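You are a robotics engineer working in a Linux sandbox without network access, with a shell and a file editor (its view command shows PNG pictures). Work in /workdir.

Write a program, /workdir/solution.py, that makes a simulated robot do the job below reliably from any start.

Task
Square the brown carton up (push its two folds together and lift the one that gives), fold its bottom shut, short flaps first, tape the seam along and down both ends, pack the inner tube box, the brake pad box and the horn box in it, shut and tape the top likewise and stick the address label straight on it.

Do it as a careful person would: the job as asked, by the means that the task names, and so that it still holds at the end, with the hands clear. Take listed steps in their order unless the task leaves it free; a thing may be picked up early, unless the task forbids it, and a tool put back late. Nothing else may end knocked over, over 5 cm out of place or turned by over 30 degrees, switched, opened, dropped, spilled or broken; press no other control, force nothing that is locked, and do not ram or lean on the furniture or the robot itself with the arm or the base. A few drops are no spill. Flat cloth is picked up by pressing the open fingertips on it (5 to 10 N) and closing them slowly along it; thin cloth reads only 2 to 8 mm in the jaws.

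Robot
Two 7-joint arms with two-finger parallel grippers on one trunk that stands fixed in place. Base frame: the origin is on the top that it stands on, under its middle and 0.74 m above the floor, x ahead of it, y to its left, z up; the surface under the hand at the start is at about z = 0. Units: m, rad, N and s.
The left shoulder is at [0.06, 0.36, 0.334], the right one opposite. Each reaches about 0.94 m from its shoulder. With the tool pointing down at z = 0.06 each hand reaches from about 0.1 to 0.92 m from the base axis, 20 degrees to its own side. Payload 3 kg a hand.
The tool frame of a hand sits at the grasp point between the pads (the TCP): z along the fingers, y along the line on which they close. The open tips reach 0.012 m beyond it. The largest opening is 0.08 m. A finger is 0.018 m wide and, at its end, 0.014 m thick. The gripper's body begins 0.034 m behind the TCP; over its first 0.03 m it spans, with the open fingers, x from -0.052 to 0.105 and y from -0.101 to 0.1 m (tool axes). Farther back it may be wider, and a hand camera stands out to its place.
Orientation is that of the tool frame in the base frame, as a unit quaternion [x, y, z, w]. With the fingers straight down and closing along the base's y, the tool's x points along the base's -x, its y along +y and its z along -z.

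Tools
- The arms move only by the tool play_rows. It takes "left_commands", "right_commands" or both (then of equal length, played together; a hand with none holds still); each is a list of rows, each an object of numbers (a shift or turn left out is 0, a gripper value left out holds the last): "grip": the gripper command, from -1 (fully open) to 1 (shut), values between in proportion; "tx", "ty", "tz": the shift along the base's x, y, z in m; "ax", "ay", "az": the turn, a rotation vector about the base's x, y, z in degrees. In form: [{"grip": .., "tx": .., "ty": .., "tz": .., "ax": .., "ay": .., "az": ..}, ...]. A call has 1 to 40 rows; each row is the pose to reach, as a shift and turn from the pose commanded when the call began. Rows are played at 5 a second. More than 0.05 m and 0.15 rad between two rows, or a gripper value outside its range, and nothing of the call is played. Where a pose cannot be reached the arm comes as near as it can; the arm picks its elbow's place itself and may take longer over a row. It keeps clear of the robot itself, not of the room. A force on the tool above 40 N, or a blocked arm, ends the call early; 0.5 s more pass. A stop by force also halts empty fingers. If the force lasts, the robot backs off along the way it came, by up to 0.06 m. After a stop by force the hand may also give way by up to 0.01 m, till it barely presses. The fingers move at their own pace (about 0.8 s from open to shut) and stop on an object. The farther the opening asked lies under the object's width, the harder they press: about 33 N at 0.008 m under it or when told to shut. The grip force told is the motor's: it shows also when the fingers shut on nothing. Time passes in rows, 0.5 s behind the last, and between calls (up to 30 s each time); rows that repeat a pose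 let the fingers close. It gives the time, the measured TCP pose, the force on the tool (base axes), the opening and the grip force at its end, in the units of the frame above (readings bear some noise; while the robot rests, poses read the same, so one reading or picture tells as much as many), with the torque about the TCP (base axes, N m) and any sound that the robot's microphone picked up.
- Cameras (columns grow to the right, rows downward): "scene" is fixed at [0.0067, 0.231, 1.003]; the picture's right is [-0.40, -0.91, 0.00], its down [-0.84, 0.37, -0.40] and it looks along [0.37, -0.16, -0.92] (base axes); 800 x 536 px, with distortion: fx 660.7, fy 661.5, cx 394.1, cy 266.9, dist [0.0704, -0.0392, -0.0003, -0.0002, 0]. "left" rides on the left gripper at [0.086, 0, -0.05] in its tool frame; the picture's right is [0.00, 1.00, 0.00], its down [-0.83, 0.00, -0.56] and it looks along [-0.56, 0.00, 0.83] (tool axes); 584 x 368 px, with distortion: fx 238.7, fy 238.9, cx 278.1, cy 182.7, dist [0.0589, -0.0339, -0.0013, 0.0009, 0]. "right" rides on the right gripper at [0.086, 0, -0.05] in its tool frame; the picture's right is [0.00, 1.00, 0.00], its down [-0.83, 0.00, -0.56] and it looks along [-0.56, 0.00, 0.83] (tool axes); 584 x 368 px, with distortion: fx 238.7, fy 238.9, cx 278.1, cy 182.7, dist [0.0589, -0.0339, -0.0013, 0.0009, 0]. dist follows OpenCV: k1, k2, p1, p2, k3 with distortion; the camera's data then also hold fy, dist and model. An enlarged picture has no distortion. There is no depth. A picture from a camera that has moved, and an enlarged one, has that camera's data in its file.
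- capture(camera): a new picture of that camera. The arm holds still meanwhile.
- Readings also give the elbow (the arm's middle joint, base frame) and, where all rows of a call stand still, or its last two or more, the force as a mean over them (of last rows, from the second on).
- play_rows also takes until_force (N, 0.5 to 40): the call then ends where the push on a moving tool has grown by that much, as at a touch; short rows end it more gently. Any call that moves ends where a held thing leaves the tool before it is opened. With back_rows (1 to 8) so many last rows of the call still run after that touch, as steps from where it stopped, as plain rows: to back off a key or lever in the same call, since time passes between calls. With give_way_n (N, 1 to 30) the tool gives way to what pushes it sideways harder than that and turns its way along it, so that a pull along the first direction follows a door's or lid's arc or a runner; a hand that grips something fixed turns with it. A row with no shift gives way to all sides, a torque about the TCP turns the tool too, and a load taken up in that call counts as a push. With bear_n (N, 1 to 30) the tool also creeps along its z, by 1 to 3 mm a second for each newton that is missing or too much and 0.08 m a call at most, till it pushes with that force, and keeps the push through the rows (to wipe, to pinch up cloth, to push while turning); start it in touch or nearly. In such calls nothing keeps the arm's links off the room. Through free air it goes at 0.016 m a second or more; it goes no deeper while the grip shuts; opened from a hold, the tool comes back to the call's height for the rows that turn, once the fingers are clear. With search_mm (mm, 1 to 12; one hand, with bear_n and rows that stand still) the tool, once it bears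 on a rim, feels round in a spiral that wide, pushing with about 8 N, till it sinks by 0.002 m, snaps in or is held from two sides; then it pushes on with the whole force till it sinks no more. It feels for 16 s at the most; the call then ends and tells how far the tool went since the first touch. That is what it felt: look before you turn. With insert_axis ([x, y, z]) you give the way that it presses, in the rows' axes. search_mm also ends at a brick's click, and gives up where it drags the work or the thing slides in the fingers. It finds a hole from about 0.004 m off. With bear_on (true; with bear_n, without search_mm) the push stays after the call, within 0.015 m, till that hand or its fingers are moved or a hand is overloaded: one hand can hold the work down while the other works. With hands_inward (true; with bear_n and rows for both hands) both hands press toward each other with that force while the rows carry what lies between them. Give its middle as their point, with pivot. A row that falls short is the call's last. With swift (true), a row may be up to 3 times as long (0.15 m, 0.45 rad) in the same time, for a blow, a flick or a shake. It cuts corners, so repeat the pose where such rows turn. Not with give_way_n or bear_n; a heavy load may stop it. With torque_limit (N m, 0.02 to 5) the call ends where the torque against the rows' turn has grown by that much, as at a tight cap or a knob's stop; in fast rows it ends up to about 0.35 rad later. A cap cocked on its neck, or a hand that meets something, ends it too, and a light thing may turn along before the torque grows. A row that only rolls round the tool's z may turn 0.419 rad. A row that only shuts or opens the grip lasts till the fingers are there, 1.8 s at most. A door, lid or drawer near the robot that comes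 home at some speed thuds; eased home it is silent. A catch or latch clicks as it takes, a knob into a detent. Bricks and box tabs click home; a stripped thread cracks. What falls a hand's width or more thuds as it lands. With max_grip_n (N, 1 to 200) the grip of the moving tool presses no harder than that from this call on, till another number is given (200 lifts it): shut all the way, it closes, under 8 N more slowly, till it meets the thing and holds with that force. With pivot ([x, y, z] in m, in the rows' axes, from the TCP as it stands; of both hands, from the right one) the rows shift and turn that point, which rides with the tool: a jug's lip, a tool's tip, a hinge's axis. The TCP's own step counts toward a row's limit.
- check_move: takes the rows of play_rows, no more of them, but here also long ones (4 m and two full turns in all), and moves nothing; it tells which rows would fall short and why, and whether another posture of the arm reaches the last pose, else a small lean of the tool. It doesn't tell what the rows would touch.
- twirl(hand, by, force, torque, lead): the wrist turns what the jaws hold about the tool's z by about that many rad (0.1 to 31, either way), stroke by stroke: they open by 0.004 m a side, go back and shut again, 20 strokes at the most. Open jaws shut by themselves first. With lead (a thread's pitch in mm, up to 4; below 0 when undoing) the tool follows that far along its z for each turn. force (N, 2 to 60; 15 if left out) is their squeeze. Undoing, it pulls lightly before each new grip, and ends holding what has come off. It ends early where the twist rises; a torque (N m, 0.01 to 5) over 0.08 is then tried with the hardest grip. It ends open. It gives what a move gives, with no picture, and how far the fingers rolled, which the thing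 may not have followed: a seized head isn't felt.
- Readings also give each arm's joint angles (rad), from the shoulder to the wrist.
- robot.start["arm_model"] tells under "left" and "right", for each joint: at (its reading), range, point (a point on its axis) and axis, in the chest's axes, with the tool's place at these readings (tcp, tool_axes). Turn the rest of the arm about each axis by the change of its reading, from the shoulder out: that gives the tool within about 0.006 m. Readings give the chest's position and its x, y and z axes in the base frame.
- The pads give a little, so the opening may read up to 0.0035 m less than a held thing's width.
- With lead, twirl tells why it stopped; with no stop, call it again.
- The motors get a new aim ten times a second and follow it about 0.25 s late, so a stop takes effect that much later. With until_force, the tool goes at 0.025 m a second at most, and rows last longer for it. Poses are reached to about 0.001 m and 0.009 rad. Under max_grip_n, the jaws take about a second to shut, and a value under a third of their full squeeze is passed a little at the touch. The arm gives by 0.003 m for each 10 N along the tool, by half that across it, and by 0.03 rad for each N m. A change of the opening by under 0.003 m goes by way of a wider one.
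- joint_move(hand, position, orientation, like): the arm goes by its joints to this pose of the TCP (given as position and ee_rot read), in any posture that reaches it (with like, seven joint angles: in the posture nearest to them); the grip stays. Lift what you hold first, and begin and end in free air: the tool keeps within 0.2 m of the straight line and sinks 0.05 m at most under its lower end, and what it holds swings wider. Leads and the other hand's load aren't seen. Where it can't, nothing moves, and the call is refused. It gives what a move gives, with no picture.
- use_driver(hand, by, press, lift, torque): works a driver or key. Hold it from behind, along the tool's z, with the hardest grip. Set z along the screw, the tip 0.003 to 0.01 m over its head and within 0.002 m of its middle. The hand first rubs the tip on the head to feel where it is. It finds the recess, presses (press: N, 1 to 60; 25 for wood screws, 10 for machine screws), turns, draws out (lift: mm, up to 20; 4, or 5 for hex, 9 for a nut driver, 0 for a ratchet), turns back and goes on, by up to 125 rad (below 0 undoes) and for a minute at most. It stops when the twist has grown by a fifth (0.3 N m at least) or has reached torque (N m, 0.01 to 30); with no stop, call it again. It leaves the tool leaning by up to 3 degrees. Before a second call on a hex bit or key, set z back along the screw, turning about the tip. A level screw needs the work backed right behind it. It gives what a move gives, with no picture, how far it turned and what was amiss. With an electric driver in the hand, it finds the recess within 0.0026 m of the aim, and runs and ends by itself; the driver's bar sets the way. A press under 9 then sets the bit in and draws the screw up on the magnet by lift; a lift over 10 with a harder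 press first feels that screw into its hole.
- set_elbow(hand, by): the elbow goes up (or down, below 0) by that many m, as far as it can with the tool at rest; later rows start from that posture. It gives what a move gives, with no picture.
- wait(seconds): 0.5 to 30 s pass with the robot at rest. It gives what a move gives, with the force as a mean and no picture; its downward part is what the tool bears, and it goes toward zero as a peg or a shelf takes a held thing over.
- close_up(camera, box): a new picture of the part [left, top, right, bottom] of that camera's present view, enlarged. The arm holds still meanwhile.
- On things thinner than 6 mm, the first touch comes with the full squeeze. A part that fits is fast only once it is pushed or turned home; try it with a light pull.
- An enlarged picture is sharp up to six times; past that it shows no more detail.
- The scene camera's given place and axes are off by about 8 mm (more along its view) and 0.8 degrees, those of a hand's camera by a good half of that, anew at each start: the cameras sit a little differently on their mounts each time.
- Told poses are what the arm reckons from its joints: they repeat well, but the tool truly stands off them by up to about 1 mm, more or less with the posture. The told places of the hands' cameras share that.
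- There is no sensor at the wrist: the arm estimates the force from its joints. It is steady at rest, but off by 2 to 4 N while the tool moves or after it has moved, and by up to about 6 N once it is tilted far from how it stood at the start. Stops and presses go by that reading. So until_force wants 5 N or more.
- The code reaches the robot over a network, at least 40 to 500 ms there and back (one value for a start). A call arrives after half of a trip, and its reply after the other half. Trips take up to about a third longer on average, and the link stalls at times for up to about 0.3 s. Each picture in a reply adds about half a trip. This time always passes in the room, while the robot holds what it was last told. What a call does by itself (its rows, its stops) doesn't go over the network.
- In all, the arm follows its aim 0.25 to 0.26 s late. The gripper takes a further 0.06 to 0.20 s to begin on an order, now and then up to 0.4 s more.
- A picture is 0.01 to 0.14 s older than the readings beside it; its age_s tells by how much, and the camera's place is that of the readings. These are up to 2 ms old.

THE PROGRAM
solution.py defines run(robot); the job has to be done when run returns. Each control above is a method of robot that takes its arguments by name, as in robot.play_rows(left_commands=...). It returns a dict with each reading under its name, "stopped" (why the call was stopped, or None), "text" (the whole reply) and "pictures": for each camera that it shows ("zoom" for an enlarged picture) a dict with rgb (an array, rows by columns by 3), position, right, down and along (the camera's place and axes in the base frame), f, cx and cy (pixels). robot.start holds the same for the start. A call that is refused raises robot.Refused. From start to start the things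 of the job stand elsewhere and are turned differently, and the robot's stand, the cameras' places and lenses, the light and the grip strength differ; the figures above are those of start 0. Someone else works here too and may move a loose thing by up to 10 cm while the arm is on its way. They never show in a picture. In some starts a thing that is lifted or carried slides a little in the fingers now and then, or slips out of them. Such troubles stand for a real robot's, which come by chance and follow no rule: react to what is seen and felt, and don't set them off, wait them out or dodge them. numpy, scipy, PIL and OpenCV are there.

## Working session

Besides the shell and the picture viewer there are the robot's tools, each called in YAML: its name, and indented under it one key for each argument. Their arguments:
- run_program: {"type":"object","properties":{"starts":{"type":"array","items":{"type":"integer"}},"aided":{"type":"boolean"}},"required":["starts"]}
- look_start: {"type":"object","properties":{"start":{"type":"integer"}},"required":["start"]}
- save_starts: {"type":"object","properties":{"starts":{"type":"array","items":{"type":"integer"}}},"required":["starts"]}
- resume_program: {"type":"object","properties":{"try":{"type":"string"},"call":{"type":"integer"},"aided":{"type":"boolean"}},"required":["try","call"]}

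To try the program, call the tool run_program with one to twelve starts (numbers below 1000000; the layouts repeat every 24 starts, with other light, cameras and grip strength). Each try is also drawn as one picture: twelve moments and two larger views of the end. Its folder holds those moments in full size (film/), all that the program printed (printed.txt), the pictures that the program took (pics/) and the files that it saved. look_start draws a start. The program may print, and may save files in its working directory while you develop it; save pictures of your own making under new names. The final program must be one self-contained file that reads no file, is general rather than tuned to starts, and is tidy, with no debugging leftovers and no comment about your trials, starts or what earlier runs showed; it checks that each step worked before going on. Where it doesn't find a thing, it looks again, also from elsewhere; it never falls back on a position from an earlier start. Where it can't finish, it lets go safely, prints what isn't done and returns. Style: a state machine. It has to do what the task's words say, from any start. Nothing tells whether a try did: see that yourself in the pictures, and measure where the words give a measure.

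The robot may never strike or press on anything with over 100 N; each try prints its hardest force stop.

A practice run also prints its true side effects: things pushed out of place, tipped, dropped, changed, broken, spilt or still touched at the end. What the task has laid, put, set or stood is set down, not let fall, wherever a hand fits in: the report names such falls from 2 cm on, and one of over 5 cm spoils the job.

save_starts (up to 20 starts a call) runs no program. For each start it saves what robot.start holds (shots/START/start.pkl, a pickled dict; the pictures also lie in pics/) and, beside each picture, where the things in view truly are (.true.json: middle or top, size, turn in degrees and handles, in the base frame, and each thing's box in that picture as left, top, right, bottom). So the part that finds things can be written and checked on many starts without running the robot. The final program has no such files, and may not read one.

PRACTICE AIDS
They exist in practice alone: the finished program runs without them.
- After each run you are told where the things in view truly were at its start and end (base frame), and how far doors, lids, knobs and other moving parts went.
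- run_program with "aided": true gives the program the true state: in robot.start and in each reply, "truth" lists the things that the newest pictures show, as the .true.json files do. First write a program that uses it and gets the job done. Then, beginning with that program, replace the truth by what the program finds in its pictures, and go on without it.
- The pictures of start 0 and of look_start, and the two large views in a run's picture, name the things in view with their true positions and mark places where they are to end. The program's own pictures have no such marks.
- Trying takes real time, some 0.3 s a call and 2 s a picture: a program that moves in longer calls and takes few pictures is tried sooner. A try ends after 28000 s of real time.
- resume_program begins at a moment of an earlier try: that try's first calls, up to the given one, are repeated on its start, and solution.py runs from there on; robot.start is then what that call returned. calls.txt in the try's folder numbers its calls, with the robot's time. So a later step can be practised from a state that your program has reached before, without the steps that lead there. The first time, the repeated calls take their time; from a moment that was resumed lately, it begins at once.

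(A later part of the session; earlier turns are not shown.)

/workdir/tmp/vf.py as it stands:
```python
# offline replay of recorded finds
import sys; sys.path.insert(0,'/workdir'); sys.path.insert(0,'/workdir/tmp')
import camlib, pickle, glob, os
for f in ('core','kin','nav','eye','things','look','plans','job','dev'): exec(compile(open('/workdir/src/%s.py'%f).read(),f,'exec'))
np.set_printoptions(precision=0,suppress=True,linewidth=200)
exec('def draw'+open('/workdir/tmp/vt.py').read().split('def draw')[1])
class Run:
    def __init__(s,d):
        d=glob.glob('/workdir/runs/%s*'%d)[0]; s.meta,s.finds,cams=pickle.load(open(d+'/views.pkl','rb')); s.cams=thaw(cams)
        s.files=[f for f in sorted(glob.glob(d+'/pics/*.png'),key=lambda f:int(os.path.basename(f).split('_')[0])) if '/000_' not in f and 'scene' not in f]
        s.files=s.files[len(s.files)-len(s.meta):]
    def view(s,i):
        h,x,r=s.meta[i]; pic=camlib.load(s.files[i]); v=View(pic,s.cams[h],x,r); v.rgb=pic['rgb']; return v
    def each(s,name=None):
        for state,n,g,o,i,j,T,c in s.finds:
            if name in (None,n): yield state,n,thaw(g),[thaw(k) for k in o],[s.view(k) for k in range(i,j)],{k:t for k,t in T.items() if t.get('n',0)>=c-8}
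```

```bash
cd /workdir; cat src/things.py src/dev.py; cat b.sh mk.sh tmp/ed.py tmp/tp.py
```

```text
# The carton: half its outer length, height and width, its flaps' length, and how far out and up they are hinged.
HALF = vec(0.119, 0.053, 0.084)
FLAP, CARD = 0.0815, 0.004
HINGE = {"short": (0.117, 0.047), "long": (0.082, 0.051)}
FLAT = 2.0
# The carton's axes as it lies at first, stands on its top, lies on its back and stands on its bottom.
LYING, INVERTED, ON_BACK, UPRIGHT = (turn(Z, rad(-90)) @ turn(X, rad(a)) for a in (0, -90, 0, 90))


class Carton(Thing):
    """The carton: its middle, its axes (along, toward its top, across), the angle in its corners and those of its flaps.

    flaps[end][side] is 0 in line with the wall and 90 shut; end 0 is the bottom, and the sides face +x, +z, -x and -z.
    """

    def __init__(self, p, R, corner=90.0, flaps=np.zeros((2, 4))):
        self.corner, self.flaps = corner, np.array(flaps, float)
        slant = vec(math.cos(rad(corner)), 0, math.sin(rad(corner)))
        parts = []
        for side, sign in enumerate((1, 1, -1, -1)):
            middle, along, half = (0.08 * sign * slant, X, 0.115) if side % 2 else (0.115 * sign * X, slant, 0.08)
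            out = np.cross(along, Y) * sign * (1 if side % 2 else -1)
            height = HINGE["long" if side % 2 else "short"][1]
            wall = cuboid((-half - 0.001, 0, -height), (half + 0.001, CARD, height))
            parts.append(middle + wall @ np.array([along, out, Y]))
            for up, angle in zip((-Y, Y), np.radians(self.flaps[:, side])):
                way = up * math.cos(angle) - out * math.sin(angle)
                plate = cuboid((0.002 - half, -CARD / 2, 0), (half - 0.002, CARD / 2, FLAP))
                parts.append(middle + out * CARD / 2 + up * height + plate @ np.array([along, np.cross(along, way), way]))
        super().__init__(parts, "brown", None, p, R)
        self.p[2] -= self.corners()[:, 2].min()
        self.end, self.standing = int(self.R[2, 1] > 0), abs(self.R[2, 1]) > 0.5
        self.slack = vec(0.05, 0.05, 0.5, 0.1 if corner < 4 else 3, *[8 if self.standing else 0.5] * 4)

    def varied(self, change):
        flaps = self.flaps.copy()
        flaps[self.end] += change[4:]
        return Carton(self.p + vec(*change[:2], 0), turn(Z, change[2]) @ self.R, self.corner + change[3], flaps)

    @property
    def along(self):
        """The way of the seam, toward the robot's right."""
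        return self.R[:, 0]

    @property
    def across(self):
        """The level way across the seam, away from the robot."""
        return np.cross(Z, self.along)

    def top(self, along=0.0, across=0.0, over=0.0):
        return self.p + along * self.along + across * self.across + (HALF[1] + over) * Z

    def hinge(self, kind, out):
        return self.p + out * HINGE[kind][0] + Z * HINGE[kind][1]

    def pair(self, kind):
        return self.flaps[self.end, int(kind == "long")::2]

    def folded(self, **angles):
        """The carton with its upper short or long flaps at these angles."""
        flaps = self.flaps.copy()
        for kind, angle in angles.items():
            flaps[self.end, int(kind == "long")::2] = angle
        return Carton(self.p, self.R, self.corner, flaps)

    def body(self):
        """Its walls as a block, short of their rim."""
        return Block(self.p - 0.02 * Z, self.R, 2 * HALF)

    def resting(self, p, R, lift=0.0):
        """The carton at p and turned to R, with its lowest corner this high over the table."""
        new = Carton(p, R, self.corner, self.flaps)
        new.p[2] += lift
        return new

    def aligned(self, p):
        """The carton at p, square to the robot."""
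        return self.resting(p, turn(Z, -self.yaw - math.pi / 2) @ self.R)

    def rolled(self, way, angle):
        """The carton tipped by angle degrees toward way, over its lowest edge on that side."""
        block = self.block()
        edge = block.p * (1, 1, 0) + way * (np.abs(way @ block.R) @ block.size / 2)
        R = turn(np.cross(Z, way), rad(angle))
        return self.placed(edge + R @ (self.p - edge), R @ self.R)

    def mishaps(self):
        if self.standing or self.corner > 78:
            return [self.resting(self.p, turn(self.along, rad(angle)) @ self.R) for angle in (90, -90)]
        return [Carton(self.p, self.R, corner) for corner in (FLAT, 20, 45, 65, 86)]

    def between(self, goal, count, lift=0.0):
        """Stages from here to goal, both included, with the lowest corner this high over the table."""
        stages = [Pose(self.p, self.R).toward(Pose(goal.p, goal.R), t) for t in np.linspace(0, 1, count)]
        return [self.resting(stage.p, stage.R, lift) for stage in stages]


def disc(x, y, radius, z):
    angles = np.arange(12) * math.pi / 6
    return np.column_stack([x + radius * np.cos(angles), y + radius * np.sin(angles), np.full(12, z)])


def solid(low, high):
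    return Block((vec(*low) + high) / 2, np.eye(3), vec(*high) - low)


class Box(Thing):
    def __init__(self, size, colour):
        super().__init__([cuboid(-vec(*size) / 2, vec(*size) / 2)], colour, "not table", Z * size[2] / 2)
        self.size = size

    def mishaps(self):
        long, middle, short = sorted(self.size, reverse=True)
        boxes = [Box(size, self.colour) for size in ((long, middle, short), (long, short, middle), (middle, short, long))]
        return [box.placed((*self.p[:2], box.p[2]), self.R) for box in boxes]


BOXES = {"inner tube box": Box((0.105, 0.052, 0.05), "green"), "brake pad box": Box((0.07, 0.046, 0.03), "red"),
         "horn box": Box((0.075, 0.055, 0.045), "blue")}

# The tape gun lies on its side; its frame sits in the roller, with x along the handle. Its hub and handle are red.
GUN = Thing([disc(-0.103, 0.06, 0.038, 0.025), cuboid((-0.293, 0.023, -0.015), (-0.168, 0.0438, 0.015))], "red",
            p=0.029 * Z)
GUN.solids = {"gun roll": solid((-0.156, 0.007, -0.029), (-0.05, 0.113, 0.029)),
              "gun head": solid((-0.06, -0.012, -0.029), (0.013, 0.05, 0.029)),
              "gun handle": solid((-0.295, 0.02, -0.029), (-0.15, 0.047, 0.016))}

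# The label's near end (-y) overhangs its feeder.
LABEL = Thing([cuboid((-0.038, -0.057, 0), (0.038, 0.057, 0.0002))], "white", p=0.0755 * Z)
LABEL.solids = {"feeder": solid((-0.06, -0.036, -0.0755), (0.06, 0.085, 0)),
                "label": solid((-0.04, -0.058, -0.004), (0.04, -0.036, 0))}

# The leaflet leans back; the lower part of its face is enough to place it.
LEAFLET = Thing([np.array([(x, -0.095 + 0.608 * z, z) for x in (a, a + 0.042) for z in (0, 0.06)])
                 for a in np.arange(-0.21, 0.2, 0.042)], "white", "not table")
LEAFLET.beside = [(x, -0.11, 0) for x in np.linspace(-0.2, 0.2, 30)] + [(x, -0.08, 0.025) for x in (-0.23, 0.23)] * 6
LEAFLET.solids = {"leaflet": Block((0, 0.03, 0.102), turn(X, rad(58.7)), (0.43, 0.31, 0.1))}


# ---- development only ----
import sys, pickle as _pk, traceback as _tb, base64 as _b64, zlib as _zl, time as _time, os as _os
np.set_printoptions(precision=0, suppress=True, linewidth=200)
RESUME=None; STOP=None; LOUD=(); QUIET=False
_print=print
def print(*a):
    if QUIET:
        with open('log.txt','a') as f: _print(*a,file=f)
    if not QUIET or str(a[0])[0].isalpha(): _print(' '.join(map(str,a))[:80] if QUIET else ' '.join(map(str,a)))
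class Logged:
    def __init__(s,robot):
        s._r=robot; s.start=robot.start; s.Refused=robot.Refused; s.dry=getattr(type(robot),'dry_',False); s.n=0
        s.log=[('start',{},{k:v for k,v in robot.start.items() if k!='pictures'})]; s.T={t['name']:t for t in robot.start.get('truth',[])}
    def __getattr__(s,n):
        def call(**k):
            try: r=getattr(s._r,n)(**k)
            except s.Refused as e:
                ('no way there' in str(e) or print('  REFUSED',n,k.get('hand',''),str(e)[:70])); s.log.append(('refused',k,{})); raise
            s.n+=1; s.log.append((n,k,{q:v for q,v in r.items() if q!='pictures'}))
            for t in r.get('truth',[]): s.T[t['name']]=dict(t,n=s.n)
            return r
        return call
def fit_carton(T):
    T={n[13:]:t for n,t in T.items() if n.startswith('brown carton')}
    al=[T[n]['now'] if n!='back wall' else 180-T[n]['now'] for n in ('left wall','right wall','back wall') if n in T]
    al=rad(np.mean(al)) if al else rad(88); d=vec(math.cos(al),0,math.sin(al)); o=vec(-d[2],0,d[0])
    W={'front':vec(0,0,0),'left':vec(-.115,0,.002)+.08*d+.002*o,'right':vec(.115,0,.002)+.08*d-.002*o,'back':vec(0,0,.004)+.16*d}
    A,B=[],[]; F=np.full((2,4),np.nan)
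    for w,p in W.items():
        n='' if w=='front' else w+' wall'
        if n in T: A.append(p); B.append(T[n]['centre'])
        for e,s in (('top',1),('bottom',-1)):
            n='%s %s flap'%(w,e)
            if n in T: A.append(p+Y*s*(.051 if w in ('front','back') else .047)); B.append(T[n]['pivot']); F[int(s>0),('right','back','left','front').index(w)]=T[n]['now']
    A,B=np.array(A),np.array(B)
    if len(A)<3 or np.linalg.matrix_rank(A-A.mean(0),1e-3)<2: return None
    R=Rot.align_vectors(B-B.mean(0),A-A.mean(0))[0].as_matrix()
    return B.mean(0)-R@A.mean(0)+R@(vec(0,0,.002)+.08*d),R,math.degrees(al),F
def why(a,total,index,plan,tracks,touching=(),instead=None,**k):
    blocks={n:b for n,b in {**a.blocks,**(instead or {})}.items() if b is not None}
    s='#%d %.0f'%(index,1e3*total)
    if total>=.0149: return s
    s+=(' apart %.0f arms %.0f'%(1e3*hands_apart(plan),1e3*arms_apart(tracks['left'],tracks['right'],a.load).min()) if len(plan)>1 else '')
    for hand,Q in tracks.items():
        room=clearances(hand,Q,blocks,None if len(plan)>1 or 'shared' in k else a.others(hand) if other(hand) in a.busy else balls(other(hand),PARKED,FINGER_BALLS)[:2],a.load[hand])
        n=min(room,key=lambda n:room[n].min()); hr=hand_room(dense(plan)[hand],blocks,touching); h=min(hr,key=hr.get)
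        s+=' |%s %s %.0f@%d/%d'%(hand[0],n,1e3*room[n].min(),room[n].argmin(),len(Q))+(' %s %.0f'%(h[5:],1e3*hr[h]) if hr[h]<.006 else '')
    return s
TRUE={'gun':'red tape gun','label':'address label','stuck label':'address label','leaflet':'carton leaflet'}
VIEWS=[]; FINDS=[]; _vi=View.__init__
def _vrec(s,picture,camera,centres,radii):
    _vi(s,picture,camera,centres,radii); VIEWS.append((camera,np.float32(centres),np.float32(radii)))
View.__init__=_vrec
class Dev(Job):
    line=''; state=''
    def say(s,t): s.line+=' '+t
    def flush(s):
        if s.line: print(s.line)
        s.line=''
    def choose(s,options,*a,**k):
        r=Job.choose(s,options,*a,**k)
        if sys._getframe(1).f_code.co_name=='approach': s.say('['+(why(s,r[0],options.index(r[1]),*r[1:],**k) if r[1] else 'no plan')+']')
        return r
    def playable(s,*a):
        r=Job.playable(s,*a); r or s.say('UNPLAYABLE '+str(s.robot.log[-1][2].get('text'))[:160]); return r
    def release(s,hand,grip):
        s.say('put%s'%(s.aim[hand].p[:2]*100)); Job.release(s,hand,grip)
    def grasp(s,hand,name,*k):
        s.say(hand[0]+'-'+name[:4]); Job.grasp(s,hand,name,*k); s.robot.dry or s.say('w%.1f'%(1e3*s.width(hand)))
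    def cdesc(s,c):
        t='(%.0f,%.0f,%.0f a%.0f m%.2f)'%(*c.p[:2]*1e3,math.degrees(c.yaw)+90,c.corner,c.match)
        f=fit_carton({n:t for n,t in s.robot.T.items() if t.get('n',0)>=s.robot.n-8}) if not s.robot.dry else None
        if f:
            t+=' err(%.1f,%.1f,%.1f,%.1f a%.0f)'%(*(c.p-f[0])*1e3,math.degrees(rotvec(c.R@f[1].T)[2]),c.corner-f[2])
            if abs(c.R[2,1])>.5: t+=' fl%s/%s'%(c.flaps[c.end],f[3][c.end])
        elif abs(c.R[2,1])>.5 and not s.robot.dry: t+=' fl%s'%c.flaps[c.end]
        return ' '.join(t.replace('.]',']').replace('. ',' ').split())
    def find(s,name,hands=HANDS,others=()):
        if s.robot.dry: s.views_of(name,hands); return s.things[name]
        i=len(VIEWS); rec=[s.state,name,freeze(s.things[name]),[freeze(o) for o in others],i]; FINDS.append(rec)
        try: t=Job.find(s,name,hands,others)
        finally: rec+=[len(VIEWS),dict(s.robot.T),s.robot.n]
        q=s.robot.T.get(TRUE.get(name,name))
        if name=='carton': s.say(s.cdesc(t))
        elif q: s.say('%s err(%.1f,%.1f,%.0f) m%.2f'%(name[:5],*1e3*(((t.at(-.1415,.0505,0) if name=='gun' else t.p)-q['centre'])@t.R)[:2],(math.degrees(t.yaw)-q['yaw']+90)%180-90,t.match))
        else: s.say('%s m%.2f'%(name[:5],t.match))
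        return t
    def handle_width(s,hand):
        if s.robot.dry: return .0215
        w=Job.handle_width(s,hand)
        q=s.robot.T['red tape gun']; p=s.pose(hand); G=p.R@GRIP.R.T; o=p.p-G@GRIP.p; c=(q['centre']-o)@G; h=(q['handles'][0]-o)@G
        s.say('hw%.1f(x%.1f z%.1f a%.1f)'%(1e3*w,1e3*(c[0]+.1415),500*(c[2]+h[2]),math.degrees((h[2]-c[2])/.093))); return w
    def start_tape(s,grip):
        if not s.robot.dry: return Job.start_tape(s,grip)
        legs=tape_legs(s.carton,grip); s.go(right=sum([legs[k] for k in ('come','stick','climb','round','press','start')],[]),step=.008)
    def taped(s,hand): return s.robot.dry or Job.taped(s,hand)
    def in_carton(s,name): return s.robot.dry or Job.in_carton(s,name)
    def find_stuck(s,guess):
        if s.robot.dry: return guess
        t=Job.find_stuck(s,guess); q=s.robot.T['address label']; c=s.carton
        s.say('stuck m%.2f err%s true(%.0f,%.0f,%.0f y%.0f t%s)'%(t.match,1e3*(t.p-q['centre']),*1e3*(q['centre']-c.top())@np.array([c.along,c.across,Z]).T,q['yaw']-math.degrees(c.yaw),q.get('tilt'))); return t
    def picture(s,hand): return None if s.robot.dry else Job.picture(s,hand)
    def confirm(s,name,hands):
        if not s.robot.dry: Job.confirm(s,name,hands)
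    def survey_table(s):
        if not s.robot.dry: Job.survey_table(s); return s.say('ends%s'%(100*np.array(s.ends)))
        s.tour(SURVEY); s.blocks={}; T=s.robot.T
        for n,(m,*_) in SEARCH.items():
            q=T[TRUE.get(n,'brown carton' if n=='carton' else n)]; R=turn(Z,rad(q['yaw'])); p=vec(*q['centre'][:2],m.p[2])+R@{'carton':vec(.08,0,0),'gun':vec(.1415,-.0505,0)}.get(n,0*X); s.note(n,m.placed(p,R))
        e=max(s.things['leaflet'].p[1]+.58,max(s.things[n].p[1] for n in [*BOXES,'label'])+.08); s.ends=[e-1.2,e]
    def go(s,**how):
        if s.robot.dry: s.robot._r.job=s
        try: Job.go(s,**how)
        finally:
            if s.state in LOUD and not s.robot.dry:
                t=' '.join('%s%s'%(h[0],s.force(h)) for h in HANDS if h in how); f=fit_carton({t['name']:t for t in s.reply.get('truth',[])})
                if f: t+=' c%s %.0f a%.0f %s'%(f[0]*1e3,math.degrees(math.atan2(f[1][1,0],f[1][0,0]))+90,f[2],f[3][int(f[1][2,1]>0)] if abs(f[1][2,1])>.5 else '')
                s.say('\n    '+' '.join(t.replace('.]',']').replace('. ',' ').split())+' '+str(s.reply.get('heard',''))[:20])
    def step(s,state):
        s.flush(); s.state=state; s.line='%d %s:'%(s.robot.n+s.base,state)
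        if state==STOP: s.flush(); return 'done'
        if not s.robot.dry:
            keep={k:v for k,v in s.__dict__.items() if k in ('things','blocks','load','busy','held','holding','ends','stuck','gun_home','to_pack','handle_seen','cameras','aim','bare_map')}
            s.saved[s.robot.n+s.base]=(state,freeze(keep))
        try: return Job.step(s,state)
        except Exception as e: s.last=str(e); raise
        finally: s.flush()
    def recover(s):
        if s.robot.dry or ONCE and 'have moved' not in s.last and 'slipped' not in s.last and 'left the tool' not in s.last: raise RuntimeError('no recovery')
        Job.recover(s)
ONCE=False
def freeze(o):
    if isinstance(o,dict): return {k:freeze(v) for k,v in o.items()}
    if isinstance(o,(Thing,Block,Pose,Camera)): return ('@',type(o).__name__,freeze(o.__dict__))
    return copy.deepcopy(o)
def thaw(o):
    if isinstance(o,dict): return {k:thaw(v) for k,v in o.items()}
    if isinstance(o,tuple) and len(o)==3 and isinstance(o[0],str) and o[0]=='@':
        n=globals()[o[1]].__new__(globals()[o[1]]); n.__dict__.update(thaw(o[2]))
        if o[1]=='Carton': n.standing=abs(n.R[2,1])>.5
        return n
    return o
def run(robot):
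    L=Logged(robot); a=Dev(L); a.saved={}; a.base=0; state='survey'
    if RESUME:
        a.base,state,keep=_pk.loads(_zl.decompress(_b64.b64decode(RESUME))); a.__dict__.update(thaw(keep)); a.sync()
    try: a.run(state)
    except Exception as e:
        a.flush(); f=_tb.extract_tb(e.__traceback__); print('CRASH',repr(e),[(x.name,x.lineno) for x in f[-4:]] if 'no recovery' not in str(e) else '')
    finally:
        a.flush(); QUIET and _print('END',a.state,L.n,a.reply.get('clock'))
        if not L.dry: _pk.dump(L.log,open('log.pkl','wb')); _pk.dump(a.saved,open('states.pkl','wb')); _pk.dump(([([h for h in HANDS if a.cameras[h] is c][0],x,r) for c,x,r in VIEWS],FINDS,freeze(a.cameras)),open('views.pkl','wb'))
#!/bin/sh
# usage: ./b.sh 'python overrides' [RUN CALL]   (dev build; with RUN CALL embeds that saved state)
cd /workdir; cat src/core.py src/kin.py src/nav.py src/eye.py src/things.py src/look.py src/plans.py src/job.py src/dev.py > solution.py
echo "$1" >> solution.py
[ -n "$2" ] && python3 - "$2" "$3" >> solution.py <<'P'
import sys,pickle,zlib,base64
S=pickle.load(open('/workdir/runs/%s/states.pkl'%sys.argv[1],'rb')); n=int(sys.argv[2])
print('RESUME=%r'%base64.b64encode(zlib.compress(pickle.dumps((n,*S[n])))).decode())
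P
exit 0
#!/bin/sh
# usage: ./mk.sh files...  -> solution.py
cd /workdir && cat "$@" > solution.py
def sub(f,a,b):
    s=open('/workdir/src/'+f).read(); assert s.count(a)==1,(f,a,s.count(a)); open('/workdir/src/'+f,'w').write(s.replace(a,b))
def cut(f,a,b,new=''):
    s=open('/workdir/src/'+f).read(); assert s.count(a)==1,(f,a,s.count(a)); i=s.index(a); j=s.index(b,i+len(a)); open('/workdir/src/'+f,'w').write(s[:i]+new+s[j:])
# roller path during taping relative to the true carton: tp.py RUN...
import pickle,sys,numpy as np
sys.path.insert(0,'/workdir'); import solution as S
np.set_printoptions(precision=1,suppress=True,linewidth=200)
for run in sys.argv[1:]:
    L=[e for e in pickle.load(open('/workdir/runs/%s/log.pkl'%run,'rb')) if e[0]!='refused']
    print(run); last=None; f=None
    for i,(n,k,r) in enumerate(L):
        T={t['name']:t for t in r.get('truth',[])}
        f=S.fit_carton(T) or f
        if n!='play_rows' or 'right_commands' not in k or 'red tape gun' not in T or not f: continue
        R=S.Rot.from_quat(r['right_ee_rot']).as_matrix()
        if R[0,2]>-.9 or r['right_width']>.03 or r['right_width']<.01: continue
        q=T['red tape gun']; c=np.array(q['centre']); h=np.array(q['handles'][0]); G=R@S.GRIP.R.T
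        z=G[:,2]; d=c-h; d-=z*(d@z); a0=np.arctan2(*((S.vec(-.1415,.0505,0)-S.vec(-.2345,.0335,0))[1::-1]))
        x=S.turn(z,-a0)@S.unit(d); y=np.cross(z,x); roller=c+.1415*x-.0505*y
        u=f[1][:,0]; rel=roller-f[0]
        print(i,'roller',np.array([rel@u,rel@np.cross(S.Z,u),rel[2]-.053])*1e3,'twist %.1f'%np.degrees(np.arcsin(np.cross(G[:,0],x)@z)),'F',np.array(r['right_wrist_force']),'w%.1f g%.0f'%(r['right_width']*1e3,r['right_grip_force']),'a%.1f'%f[2],r.get('heard',''))
```

```bash
cd /workdir; ls runs | tail -15; python3 tmp/tp.py 061_start5 | head -40; python3 tmp/tp.py 061_start9 | head -20; python3 tmp/tp.py 060_start5 | head -22
```

```text
060_start4
060_start5
060_start6
061_start10
061_start11
061_start13
061_start14
061_start15
061_start17
061_start18
061_start5
061_start6
061_start7
061_start8
061_start9
061_start5
294 roller [-148.6    1.2  -47.3] twist -0.3 F [ 0.8 -0.4 -2.7] w22.0 g26 a87.7 
295 roller [-131.5    1.2  -47.9] twist 0.8 F [-1.1  4.  -3.2] w22.0 g26 a87.7 rip
296 roller [-106.3    2.2   16.9] twist 0.3 F [-0.7  1.4 -4. ] w22.0 g26 a87.7 
297 roller [-105.9    1.6   11.5] twist -0.1 F [-0.2  0.4 10.8] w22.0 g26 a87.7 snap, rip
298 roller [-80.4   0.3  10.9] twist 0.4 F [-0.6  2.  11.1] w22.0 g26 a87.7 rip
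304 roller [100.1   1.4  10.8] twist 0.8 F [-0.6  0.   1. ] w22.0 g26 a87.6 rip, rip, rip, rip, rip
309 roller [130.4   0.8 -51. ] twist -1.8 F [-0.8 -3.3 -3.7] w22.4 g26 a87.6 rip
310 roller [135.7   0.8 -47. ] twist -1.9 F [-1.  -2.4 -4.6] w22.4 g26 a87.6 rip, snap
311 roller [184.7  -0.1  27. ] twist -1.9 F [-0.5 -0.2 -5.4] w22.4 g26 a87.6 
403 roller [-151.7    0.9  -47. ] twist -0.0 F [-0.6 -1.  -3.2] w22.0 g26 a87.7 
404 roller [-129.7    0.9  -47.3] twist -0.0 F [-0.9  4.  -3.7] w22.0 g26 a87.7 
405 roller [-130.1    0.8  -48. ] twist 0.5 F [-0.5  4.1 -4.5] w22.0 g26 a87.7 rip
406 roller [-107.1    0.9   17.9] twist 0.3 F [ 0.1  0.  -4.2] w22.0 g26 a87.7 
407 roller [-106.6    0.4   11.5] twist -0.1 F [-0.1  0.6 10.4] w22.0 g26 a87.7 snap, rip
408 roller [-79.6  -0.2  11.5] twist -0.0 F [-1.4  0.9  7.7] w22.0 g26 a87.7 rip
413 roller [100.7   0.1  10.3] twist 0.4 F [-1.1 -0.1  1.8] w22.0 g26 a87.7 rip, rip, rip, rip, rip
418 roller [130.6  -1.8 -49.9] twist -1.7 F [-0.9 -5.5 -3.5] w22.4 g26 a87.7 rip, rip
419 roller [135.8  -1.1 -47.2] twist -2.5 F [-0.4 -2.5 -4.6] w22.4 g26 a87.7 snap
420 roller [182.4  -2.   28.5] twist -1.2 F [-0.3 -0.9 -4. ] w22.0 g26 a87.7 
512 roller [-151.8    1.8  -47. ] twist 0.1 F [-1.  -0.8 -3.4] w22.0 g26 a87.7 
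513 roller [-131.9    1.8  -48.9] twist 0.5 F [-1.   3.6 -3. ] w22.0 g27 a87.7 rip
514 roller [-107.1    0.8   16.9] twist 0.2 F [-0.5  0.2 -3.7] w22.0 g26 a87.7 
515 roller [-106.6    1.    11.5] twist -0.1 F [-0.6  0.4 11.1] w22.0 g26 a87.7 snap, rip
516 roller [-79.7   0.5  11.5] twist -0.1 F [-0.8  1.5 11.3] w22.0 g26 a87.7 rip
522 roller [100.6   0.6  10.3] twist 0.5 F [ 0.2 -0.1 -0.3] w22.0 g26 a87.7 rip, rip, rip, rip, rip
527 roller [131.4   0.8 -51.9] twist -2.3 F [-0.1 -4.4 -3.1] w22.4 g26 a87.7 rip, rip
528 roller [135.7  -0.4 -47.2] twist -2.5 F [ 0.  -1.9 -4.3] w22.4 g26 a87.7 snap
529 roller [184.7   0.6  28. ] twist -2.2 F [ 0.  -0.5 -3.9] w22.4 g26 a87.7 
620 roller [-150.8    3.9  -47. ] twist 0.1 F [-0.4 -0.4 -3. ] w22.0 g26 a87.7 
621 roller [-130.1    3.7  -48.2] twist -0.1 F [-0.4  3.8 -2.8] w22.0 g27 a87.7 rip
622 roller [-107.7    2.3   17.9] twist 0.3 F [-0.3 -0.2 -4.7] w22.0 g26 a87.7 
623 roller [-108.7    3.1   10.9] twist 0.4 F [0.  0.9 9.6] w22.0 g26 a87.7 snap, rip
624 roller [-79.2   2.1  11.5] twist -0.2 F [-1.5  1.3 10.8] w22.0 g26 a87.7 rip
630 roller [101.2   3.3  10.3] twist 0.7 F [ 1.  -0.4  0.1] w22.0 g26 a87.7 rip, rip, rip, rip, rip
635 roller [131.9   1.8 -51.9] twist -2.3 F [-0.8 -5.8 -3.4] w22.4 g26 a87.7 rip
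636 roller [135.1   2.3 -47. ] twist -1.8 F [-0.9 -1.5 -3.5] w22.4 g26 a87.7 rip
637 roller [139.4   1.6 -48.1] twist -3.5 F [-1.2 -4.6 -3.9] w22.8 g26 a87.7 snap
638 roller [182.3   2.1  28.4] twist -1.1 F [-1.  -0.4 -4.3] w22.0 g26 a87.7 
061_start9
246 roller [-151.     6.4  -47.8] twist 0.1 F [ 0.9 -2.8 -3.2] w21.8 g37 a87.9 
247 roller [-129.9    6.7  -48.1] twist -0.2 F [-0.8  2.4 -3. ] w21.8 g37 a87.9 rip
248 roller [-108.6    7.3   18.1] twist 0.4 F [ 1.8 -1.7 -4.3] w21.8 g37 a87.8 rip
249 roller [-107.2    5.9   10.6] twist 0.1 F [ 1.2 -1.8  9.9] w21.8 g37 a87.8 rip
250 roller [-80.    5.5  10.7] twist -0.3 F [ 0.3  0.2 11.1] w21.8 g37 a87.8 rip
256 roller [101.1   7.1  10.5] twist -0.0 F [ 0.2 -1.8  2.4] w21.8 g37 a87.8 rip, rip, rip, rip, rip
261 roller [129.2   5.9 -48.6] twist -0.7 F [-0.3 -8.5 -2.6] w22.1 g37 a87.8 rip, rip
262 roller [135.2   5.7 -45.9] twist -1.2 F [ 0.1 -8.1 -3.4] w22.1 g37 a87.8 snap
263 roller [179.4   6.2  30.1] twist -0.6 F [ 1.3 -2.2 -5.4] w21.8 g37 a87.8 
700 roller [-150.5    0.4  -45.9] twist -0.1 F [-0.2 -3.7 -2.5] w21.8 g37 a87.7 
701 roller [-130.5    0.1  -46.3] twist -0.1 F [ 0.9  1.  -4.3] w21.8 g37 a87.7 rip
702 roller [-107.9    0.8   18.9] twist 0.3 F [ 0.7 -3.4 -4.2] w21.8 g37 a87.7 rip
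703 roller [-107.9    1.2   10.9] twist 0.5 F [ 0.4 -4.1  4.1] w21.8 g37 a87.7 rip
704 roller [-107.7    1.3   10. ] twist 0.3 F [ 0.3 -2.9  9.7] w21.8 g37 a87.7 
705 roller [-79.5   0.2  11.5] twist -0.3 F [-1.  -1.4 11.5] w21.8 g37 a87.7 rip
712 roller [100.6   2.   10.4] twist 0.1 F [-0.6 -3.1  3. ] w21.8 g37 a87.7 rip, rip, rip, rip, rip
717 roller [130.    1.2 -48. ] twist -0.8 F [ 2.  -9.8 -2.1] w22.1 g37 a87.7 rip, rip
718 roller [135.7   0.7 -46. ] twist -1.3 F [ 0.6 -8.2 -4.2] w22.1 g37 a87.7 snap
719 roller [178.1   0.3  30.3] twist -0.0 F [ 0.9 -3.6 -4.9] w21.8 g38 a87.7 
060_start5
301 roller [-159.7   12.2   60.5] twist 0.1 F [-1.1  0.2 -3.4] w22.0 g26 a87.7 
304 roller [-150.7   12.7  -49.4] twist 0.1 F [-0.7 -1.4 -4.6] w22.0 g26 a87.7 
305 roller [-132.1   12.   -51.3] twist 0.6 F [-1.   4.2 -2.3] w22.0 g26 a87.7 
306 roller [-131.7   13.1  -51. ] twist 1.2 F [-1.   3.9 -3.1] w22.0 g26 a87.7 rip
307 roller [-106.2   12.    18.4] twist 0.4 F [ 0.  -0.1 -3.7] w22.0 g26 a87.7 rip
308 roller [-107.1   12.5   11.5] twist 0.5 F [-0.8  1.4  8. ] w22.0 g26 a87.7 rip
309 roller [-78.8  11.1  12. ] twist 0.0 F [-0.4  2.4 11.6] w22.0 g26 a87.7 rip
316 roller [99.7 11.8 11.9] twist 1.3 F [-0.4  1.5  0.5] w22.0 g26 a87.7 rip, rip, rip, rip, rip
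321 roller [132.2  11.2 -62.5] twist -2.2 F [ 0.3 -5.6 -3.4] w22.4 g26 a87.7 rip, rip
322 roller [137.4  10.7 -57.8] twist -2.1 F [-0.2 -3.1 -3.5] w22.4 g25 a87.7 snap
323 roller [187.   10.1  26.9] twist -2.3 F [-0.3 -0.3 -4.7] w22.4 g26 a87.7 
681 roller [-150.4   -0.8  -50. ] twist 0.0 F [-1.2 -1.  -3.2] w22.0 g26 a87.7 
682 roller [-130.5   -2.1  -51.8] twist 0.4 F [-0.9  3.4 -2.8] w22.0 g26 a87.7 rip
683 roller [-106.6   -0.6   16.9] twist 0.3 F [ 0.6 -0.5 -2.9] w22.0 g26 a87.7 rip
684 roller [-106.1   -1.    11.5] twist -0.1 F [-0.2 -0.2 12.5] w22.0 g26 a87.7 rip
685 roller [-79.1  -3.1  11.5] twist -0.2 F [-2.   1.9 12.1] w22.0 g26 a87.7 rip
691 roller [99.1  0.2 11.5] twist 1.2 F [-0.1  0.   1.8] w22.0 g26 a87.7 rip, rip, rip, rip, rip
696 roller [131.1  -1.4 -60.9] twist -1.8 F [-0.7 -5.6 -2.3] w22.4 g26 a87.7 rip
697 roller [136.7  -0.6 -58.2] twist -2.3 F [-0.8 -4.2 -1.5] w22.4 g26 a87.7 snap, rip, snap
698 roller [185.6  -0.8  27. ] twist -2.1 F [-0.7 -2.5 -3.9] w22.4 g26 a87.7 
```

```bash
cd /workdir; cat tmp/q7.py
```

```text
from vf import *
import sys
tiles=[]
for name in sys.argv[1:]:
    r=Run(name)
    for k,f in enumerate(r.finds):
        if f[0]=='check_tape':
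            j=f[5]; nxt=r.finds[k+1][4] if k+1<len(r.finds) else len(r.meta)
            c=thaw(f[2]); c=fit([r.view(i) for i in range(f[4],f[5])],[c])[0]; seen=set()
            for i in range(j,min(nxt,j+3)):
                v=r.view(i); h=r.meta[i][0]; end=-1 if h=='left' else 1
                if h in seen or (v.p-c.p)@c.along*end<0.15: continue
                seen.add(h)
                s=np.arange(-0.05,0.09,.0006)[:,None]; t=np.arange(-.06,.06,.0006)[None,:]
                P=c.top()+(t+0*s)[...,None]*c.across+(end*(HALF[0]+np.minimum(s,0))+0*t)[...,None]*c.along-(np.maximum(s,0)+0*t)[...,None]*Z
                px=v.project(P)[0]; im=np.uint8(np.clip(v.read(np.float32(v.rgb),px)*1.5,0,255)).copy()
                cv2.putText(im,'%s %s%d %d'%(name[-7:].replace('_start',':'),h[0],c.end,i),(2,12),0,.42,(255,255,255),1); tiles.append(im)
while len(tiles)%6: tiles.append(0*tiles[0])
from PIL import Image
Image.fromarray(np.vstack([np.hstack(tiles[i:i+6]) for i in range(0,len(tiles),6)])).save('m.png')
```

```bash
cd /workdir; python3 tmp/tp.py 061_start6 | head -42; grep -n "tape" runs/061_start6/log.txt | cut -c1-220; cat runs/061_start6/printed.txt; cat tmp/x.sh
```

```text
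061_start6
278 roller [-155.6   66.5  -34.9] twist 1.8 F [ 0.4 -3.7 -5.1] w22.1 g23 a87.7 
279 roller [-132.3   66.4  -35.2] twist 1.3 F [ 0.4  1.8 -5. ] w22.1 g23 a87.7 
280 roller [-134.8   67.3  -36.2] twist 2.7 F [ 1.   3.4 -3. ] w22.1 g24 a87.7 
281 roller [-134.3   67.4  -36.8] twist 3.4 F [-0.1  2.  -4.9] w22.4 g23 a87.7 rip
282 roller [-109.4   66.3   30.1] twist 1.2 F [ 1.  -1.8 -4.1] w22.1 g23 a87.7 
283 roller [-107.9   64.9   25.5] twist 0.8 F [ 0.6 -0.6 13.3] w22.1 g23 a87.7 snap, rip
284 roller [-81.8  64.6  24.5] twist 0.8 F [ 0.8  1.5 11.9] w22.1 g23 a87.7 rip
292 roller [105.6  62.2  23.1] twist 3.2 F [ 2.7 -1.9  0.3] w22.4 g23 a87.7 rip, rip, rip, rip, rip
297 roller [142.2  61.  -44.5] twist -1.5 F [ 2.  -2.6 -3.4] w22.8 g23 a87.7 
298 roller [144.5  60.2 -36.9] twist -2.1 F [ 0.7 -1.6 -4.4] w22.8 g23 a87.7 
299 roller [144.1  60.8 -34.8] twist -2.4 F [ 0.7 -3.7 -4.9] w22.8 g24 a87.7 snap
300 roller [191.1  60.8  38.9] twist -1.0 F [ 1.  -2.9 -3.1] w22.4 g23 a87.7 
384 roller [-155.6   68.   -32.7] twist 1.3 F [-0.6 -1.8 -5.2] w21.8 g23 a87.8 
385 roller [-135.6   68.   -33.5] twist 1.9 F [ 0.2  2.5 -5.8] w22.1 g23 a87.8 
386 roller [-136.1   68.   -34.2] twist 2.5 F [-0.4  3.8 -5.8] w22.1 g23 a87.8 
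387 roller [-134.1   68.2  -34. ] twist 2.5 F [-0.4  3.2 -7.1] w22.1 g23 a87.8 rip
388 roller [-110.8   69.4   32. ] twist 1.4 F [-0.9 -1.8 -3.5] w22.1 g23 a87.8 
389 roller [-111.7   69.    26.7] twist 1.6 F [ 0.3  1.5 11.4] w22.1 g23 a87.8 snap, rip
390 roller [-82.   67.1  26.1] twist 0.9 F [ 1.5  0.  12. ] w22.1 g23 a87.8 rip
395 roller [107.7  67.7  24.7] twist 2.8 F [ 1.7 -3.   1.5] w22.4 g22 a87.8 rip, rip, rip, rip, rip
400 roller [143.   65.9 -43.4] twist -1.6 F [ 1.  -3.6 -4.8] w22.8 g24 a87.8 
401 roller [144.7  66.5 -34.4] twist -2.2 F [ 2.8 -3.  -5.2] w22.8 g23 a87.8 
402 roller [144.2  66.6 -33. ] twist -2.3 F [ 1.7 -7.3 -2.1] w23.1 g23 a87.8 snap
403 roller [189.4  67.3  40.7] twist -0.9 F [ 2.  -2.2 -6.4] w22.4 g23 a87.8 
497 roller [-153.6   62.1  -35.3] twist 1.1 F [ 0.1 -1.1 -5.5] w22.1 g24 a87.8 
498 roller [-135.3   63.1  -36.9] twist 1.8 F [ 0.4  2.6 -5.6] w22.1 g23 a87.8 
499 roller [-134.    62.8  -36.9] twist 1.6 F [ 0.1  2.4 -6.2] w22.1 g22 a87.8 
500 roller [-133.6   63.   -37.5] twist 2.2 F [ 0.2  2.7 -5.2] w22.1 g23 a87.8 
501 roller [-136.6   63.1  -38.7] twist 3.6 F [ 0.6  3.  -4.8] w22.4 g23 a87.8 rip
502 roller [-110.9   63.7   28.3] twist 1.1 F [ 0.6 -1.4 -5.9] w22.1 g23 a87.8 
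503 roller [-109.4   62.    23.6] twist 0.9 F [ 1.   1.2 11.6] w22.1 g22 a87.8 snap, rip
504 roller [-83.2  61.2  23.3] twist 0.7 F [ 1.   2.6 12.7] w22.1 g23 a87.8 rip
509 roller [105.1  61.1  21.6] twist 2.9 F [-0.3 -2.   2.4] w22.4 g22 a87.8 rip, rip, rip, rip, rip, rip
514 roller [140.9  60.9 -46. ] twist -2.6 F [ 1.  -2.7 -5.3] w23.1 g23 a87.8 
515 roller [144.7  59.1 -38.6] twist -3.2 F [ 0.2 -2.1 -6.6] w23.1 g23 a87.8 
516 roller [143.1  59.9 -37.1] twist -2.9 F [ 0.3 -8.2  0.3] w23.1 g23 a87.8 snap
517 roller [191.7  59.6  36. ] twist -2.1 F [ 0.5 -0.4 -5.7] w22.8 g23 a87.8 
610 roller [-169.6   75.2   76.9] twist 2.2 F [-0.2 -2.2 -4.1] w22.1 g23 a87.9 
613 roller [-157.1   74.5  -29.5] twist 1.6 F [-1.3 -1.7 -6.2] w22.1 g23 a87.9 
614 roller [-136.4   74.6  -30.6] twist 1.9 F [ 0.5  2.2 -4.4] w22.1 g23 a87.9 
615 roller [-135.8   75.1  -31. ] twist 2.3 F [ 0.4  2.4 -4.9] w22.1 g22 a87.9 
11:253 tape: gun err(-2.1,-0.1,-0) m0.88 [#0 15 |r joints 55@3/9 at gun roll 5] r-gun w22.1 hw20.8(x2.0 z0.3 a-0.1) hw44.3(x-2.6 z-0.2 a23.8) [#0 25] hw48.6(x-3.7 z-0.0 a25.4) [#1 25] put[ 32. -35.]
12:308 check_tape: (267,3,2 a88 m0.86) err(0.8,0.8,0.9,-0.2 a0) fl[89 86 92 88]/[90 90 90 90]
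13:check_tape: the tape does not cover the seam and both ends
16:360 tape: gun err(-1.6,-0.3,-0) m0.89 [#0 15 |r other arm 19@3/9 at gun roll 5] r-gun w22.1 hw20.5(x1.5 z-0.3 a0.1) hw48.6(x-4.1 z-0.7 a25.1) [#0 25] hw53.9(x-5.0 z-0.8 a26.8) [#1 25] put[ 32. -35.]
17:413 check_tape: (266,3,2 a88 m0.85) err(0.4,0.3,0.9,-0.0 a-0) fl[88 89 91 87]/[90 90 90 90]
18:check_tape: the tape does not cover the seam and both ends
21:471 tape: gun err(-2.1,-0.4,-0) m0.90 [#0 15 |r other arm 20@3/9 at gun roll 5] r-gun w21.8 hw20.7(x2.6 z0.2 a0.0) hw43.2(x-2.3 z-0.7 a22.7) [#0 25] hw44.6(x-3.0 z-0.6 a23.7) [#1 25] put[ 32. -35.]
22:527 check_tape: (266,3,2 a88 m0.82) err(0.6,0.5,0.9,-0.3 a0) fl[89 87 91 85]/[90 90 90 90]
23:check_tape: the tape does not cover the seam and both ends
26:585 tape: gun err(-1.4,-1.0,-0) m0.89 [#0 15 |r other arm 19@3/9 at gun roll 5] r-gun w22.1 hw20.8(x1.3 z0.2 a0.1) hw38.5(x-2.1 z-0.5 a21.3) [#0 25] hw72.5(x-5.6 z-0.9 a29.2) [#0 25] hw73.2(x-5.8 z-0.9 a29.2) [#1 25] 
27:642 check_tape: (266,2,3 a88 m0.84) err(0.5,0.9,0.9,-0.2 a0) fl[88 87 91 87]/[90 90 90 90]
28:check_tape: the tape does not cover the seam and both ends
29:Not done: the step check_tape and those after it.
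check_tape: the tape does not cover the seam and both ends
check_tape: the tape does not cover the seam and both ends
check_tape: the tape does not cover the seam and both ends
check_tape: the tape does not cover the seam and both ends
Not done: the step check_tape and those after it.
END check_tape 674 1447.0
#!/bin/sh
# usage: x.sh RUN CALL devfile 'PROG'
cd /workdir; ./b.sh 'ONCE=True' $1 $2; cat $3 >> solution.py; printf 'PROG="""%s"""\n' "$4" >> solution.py
```

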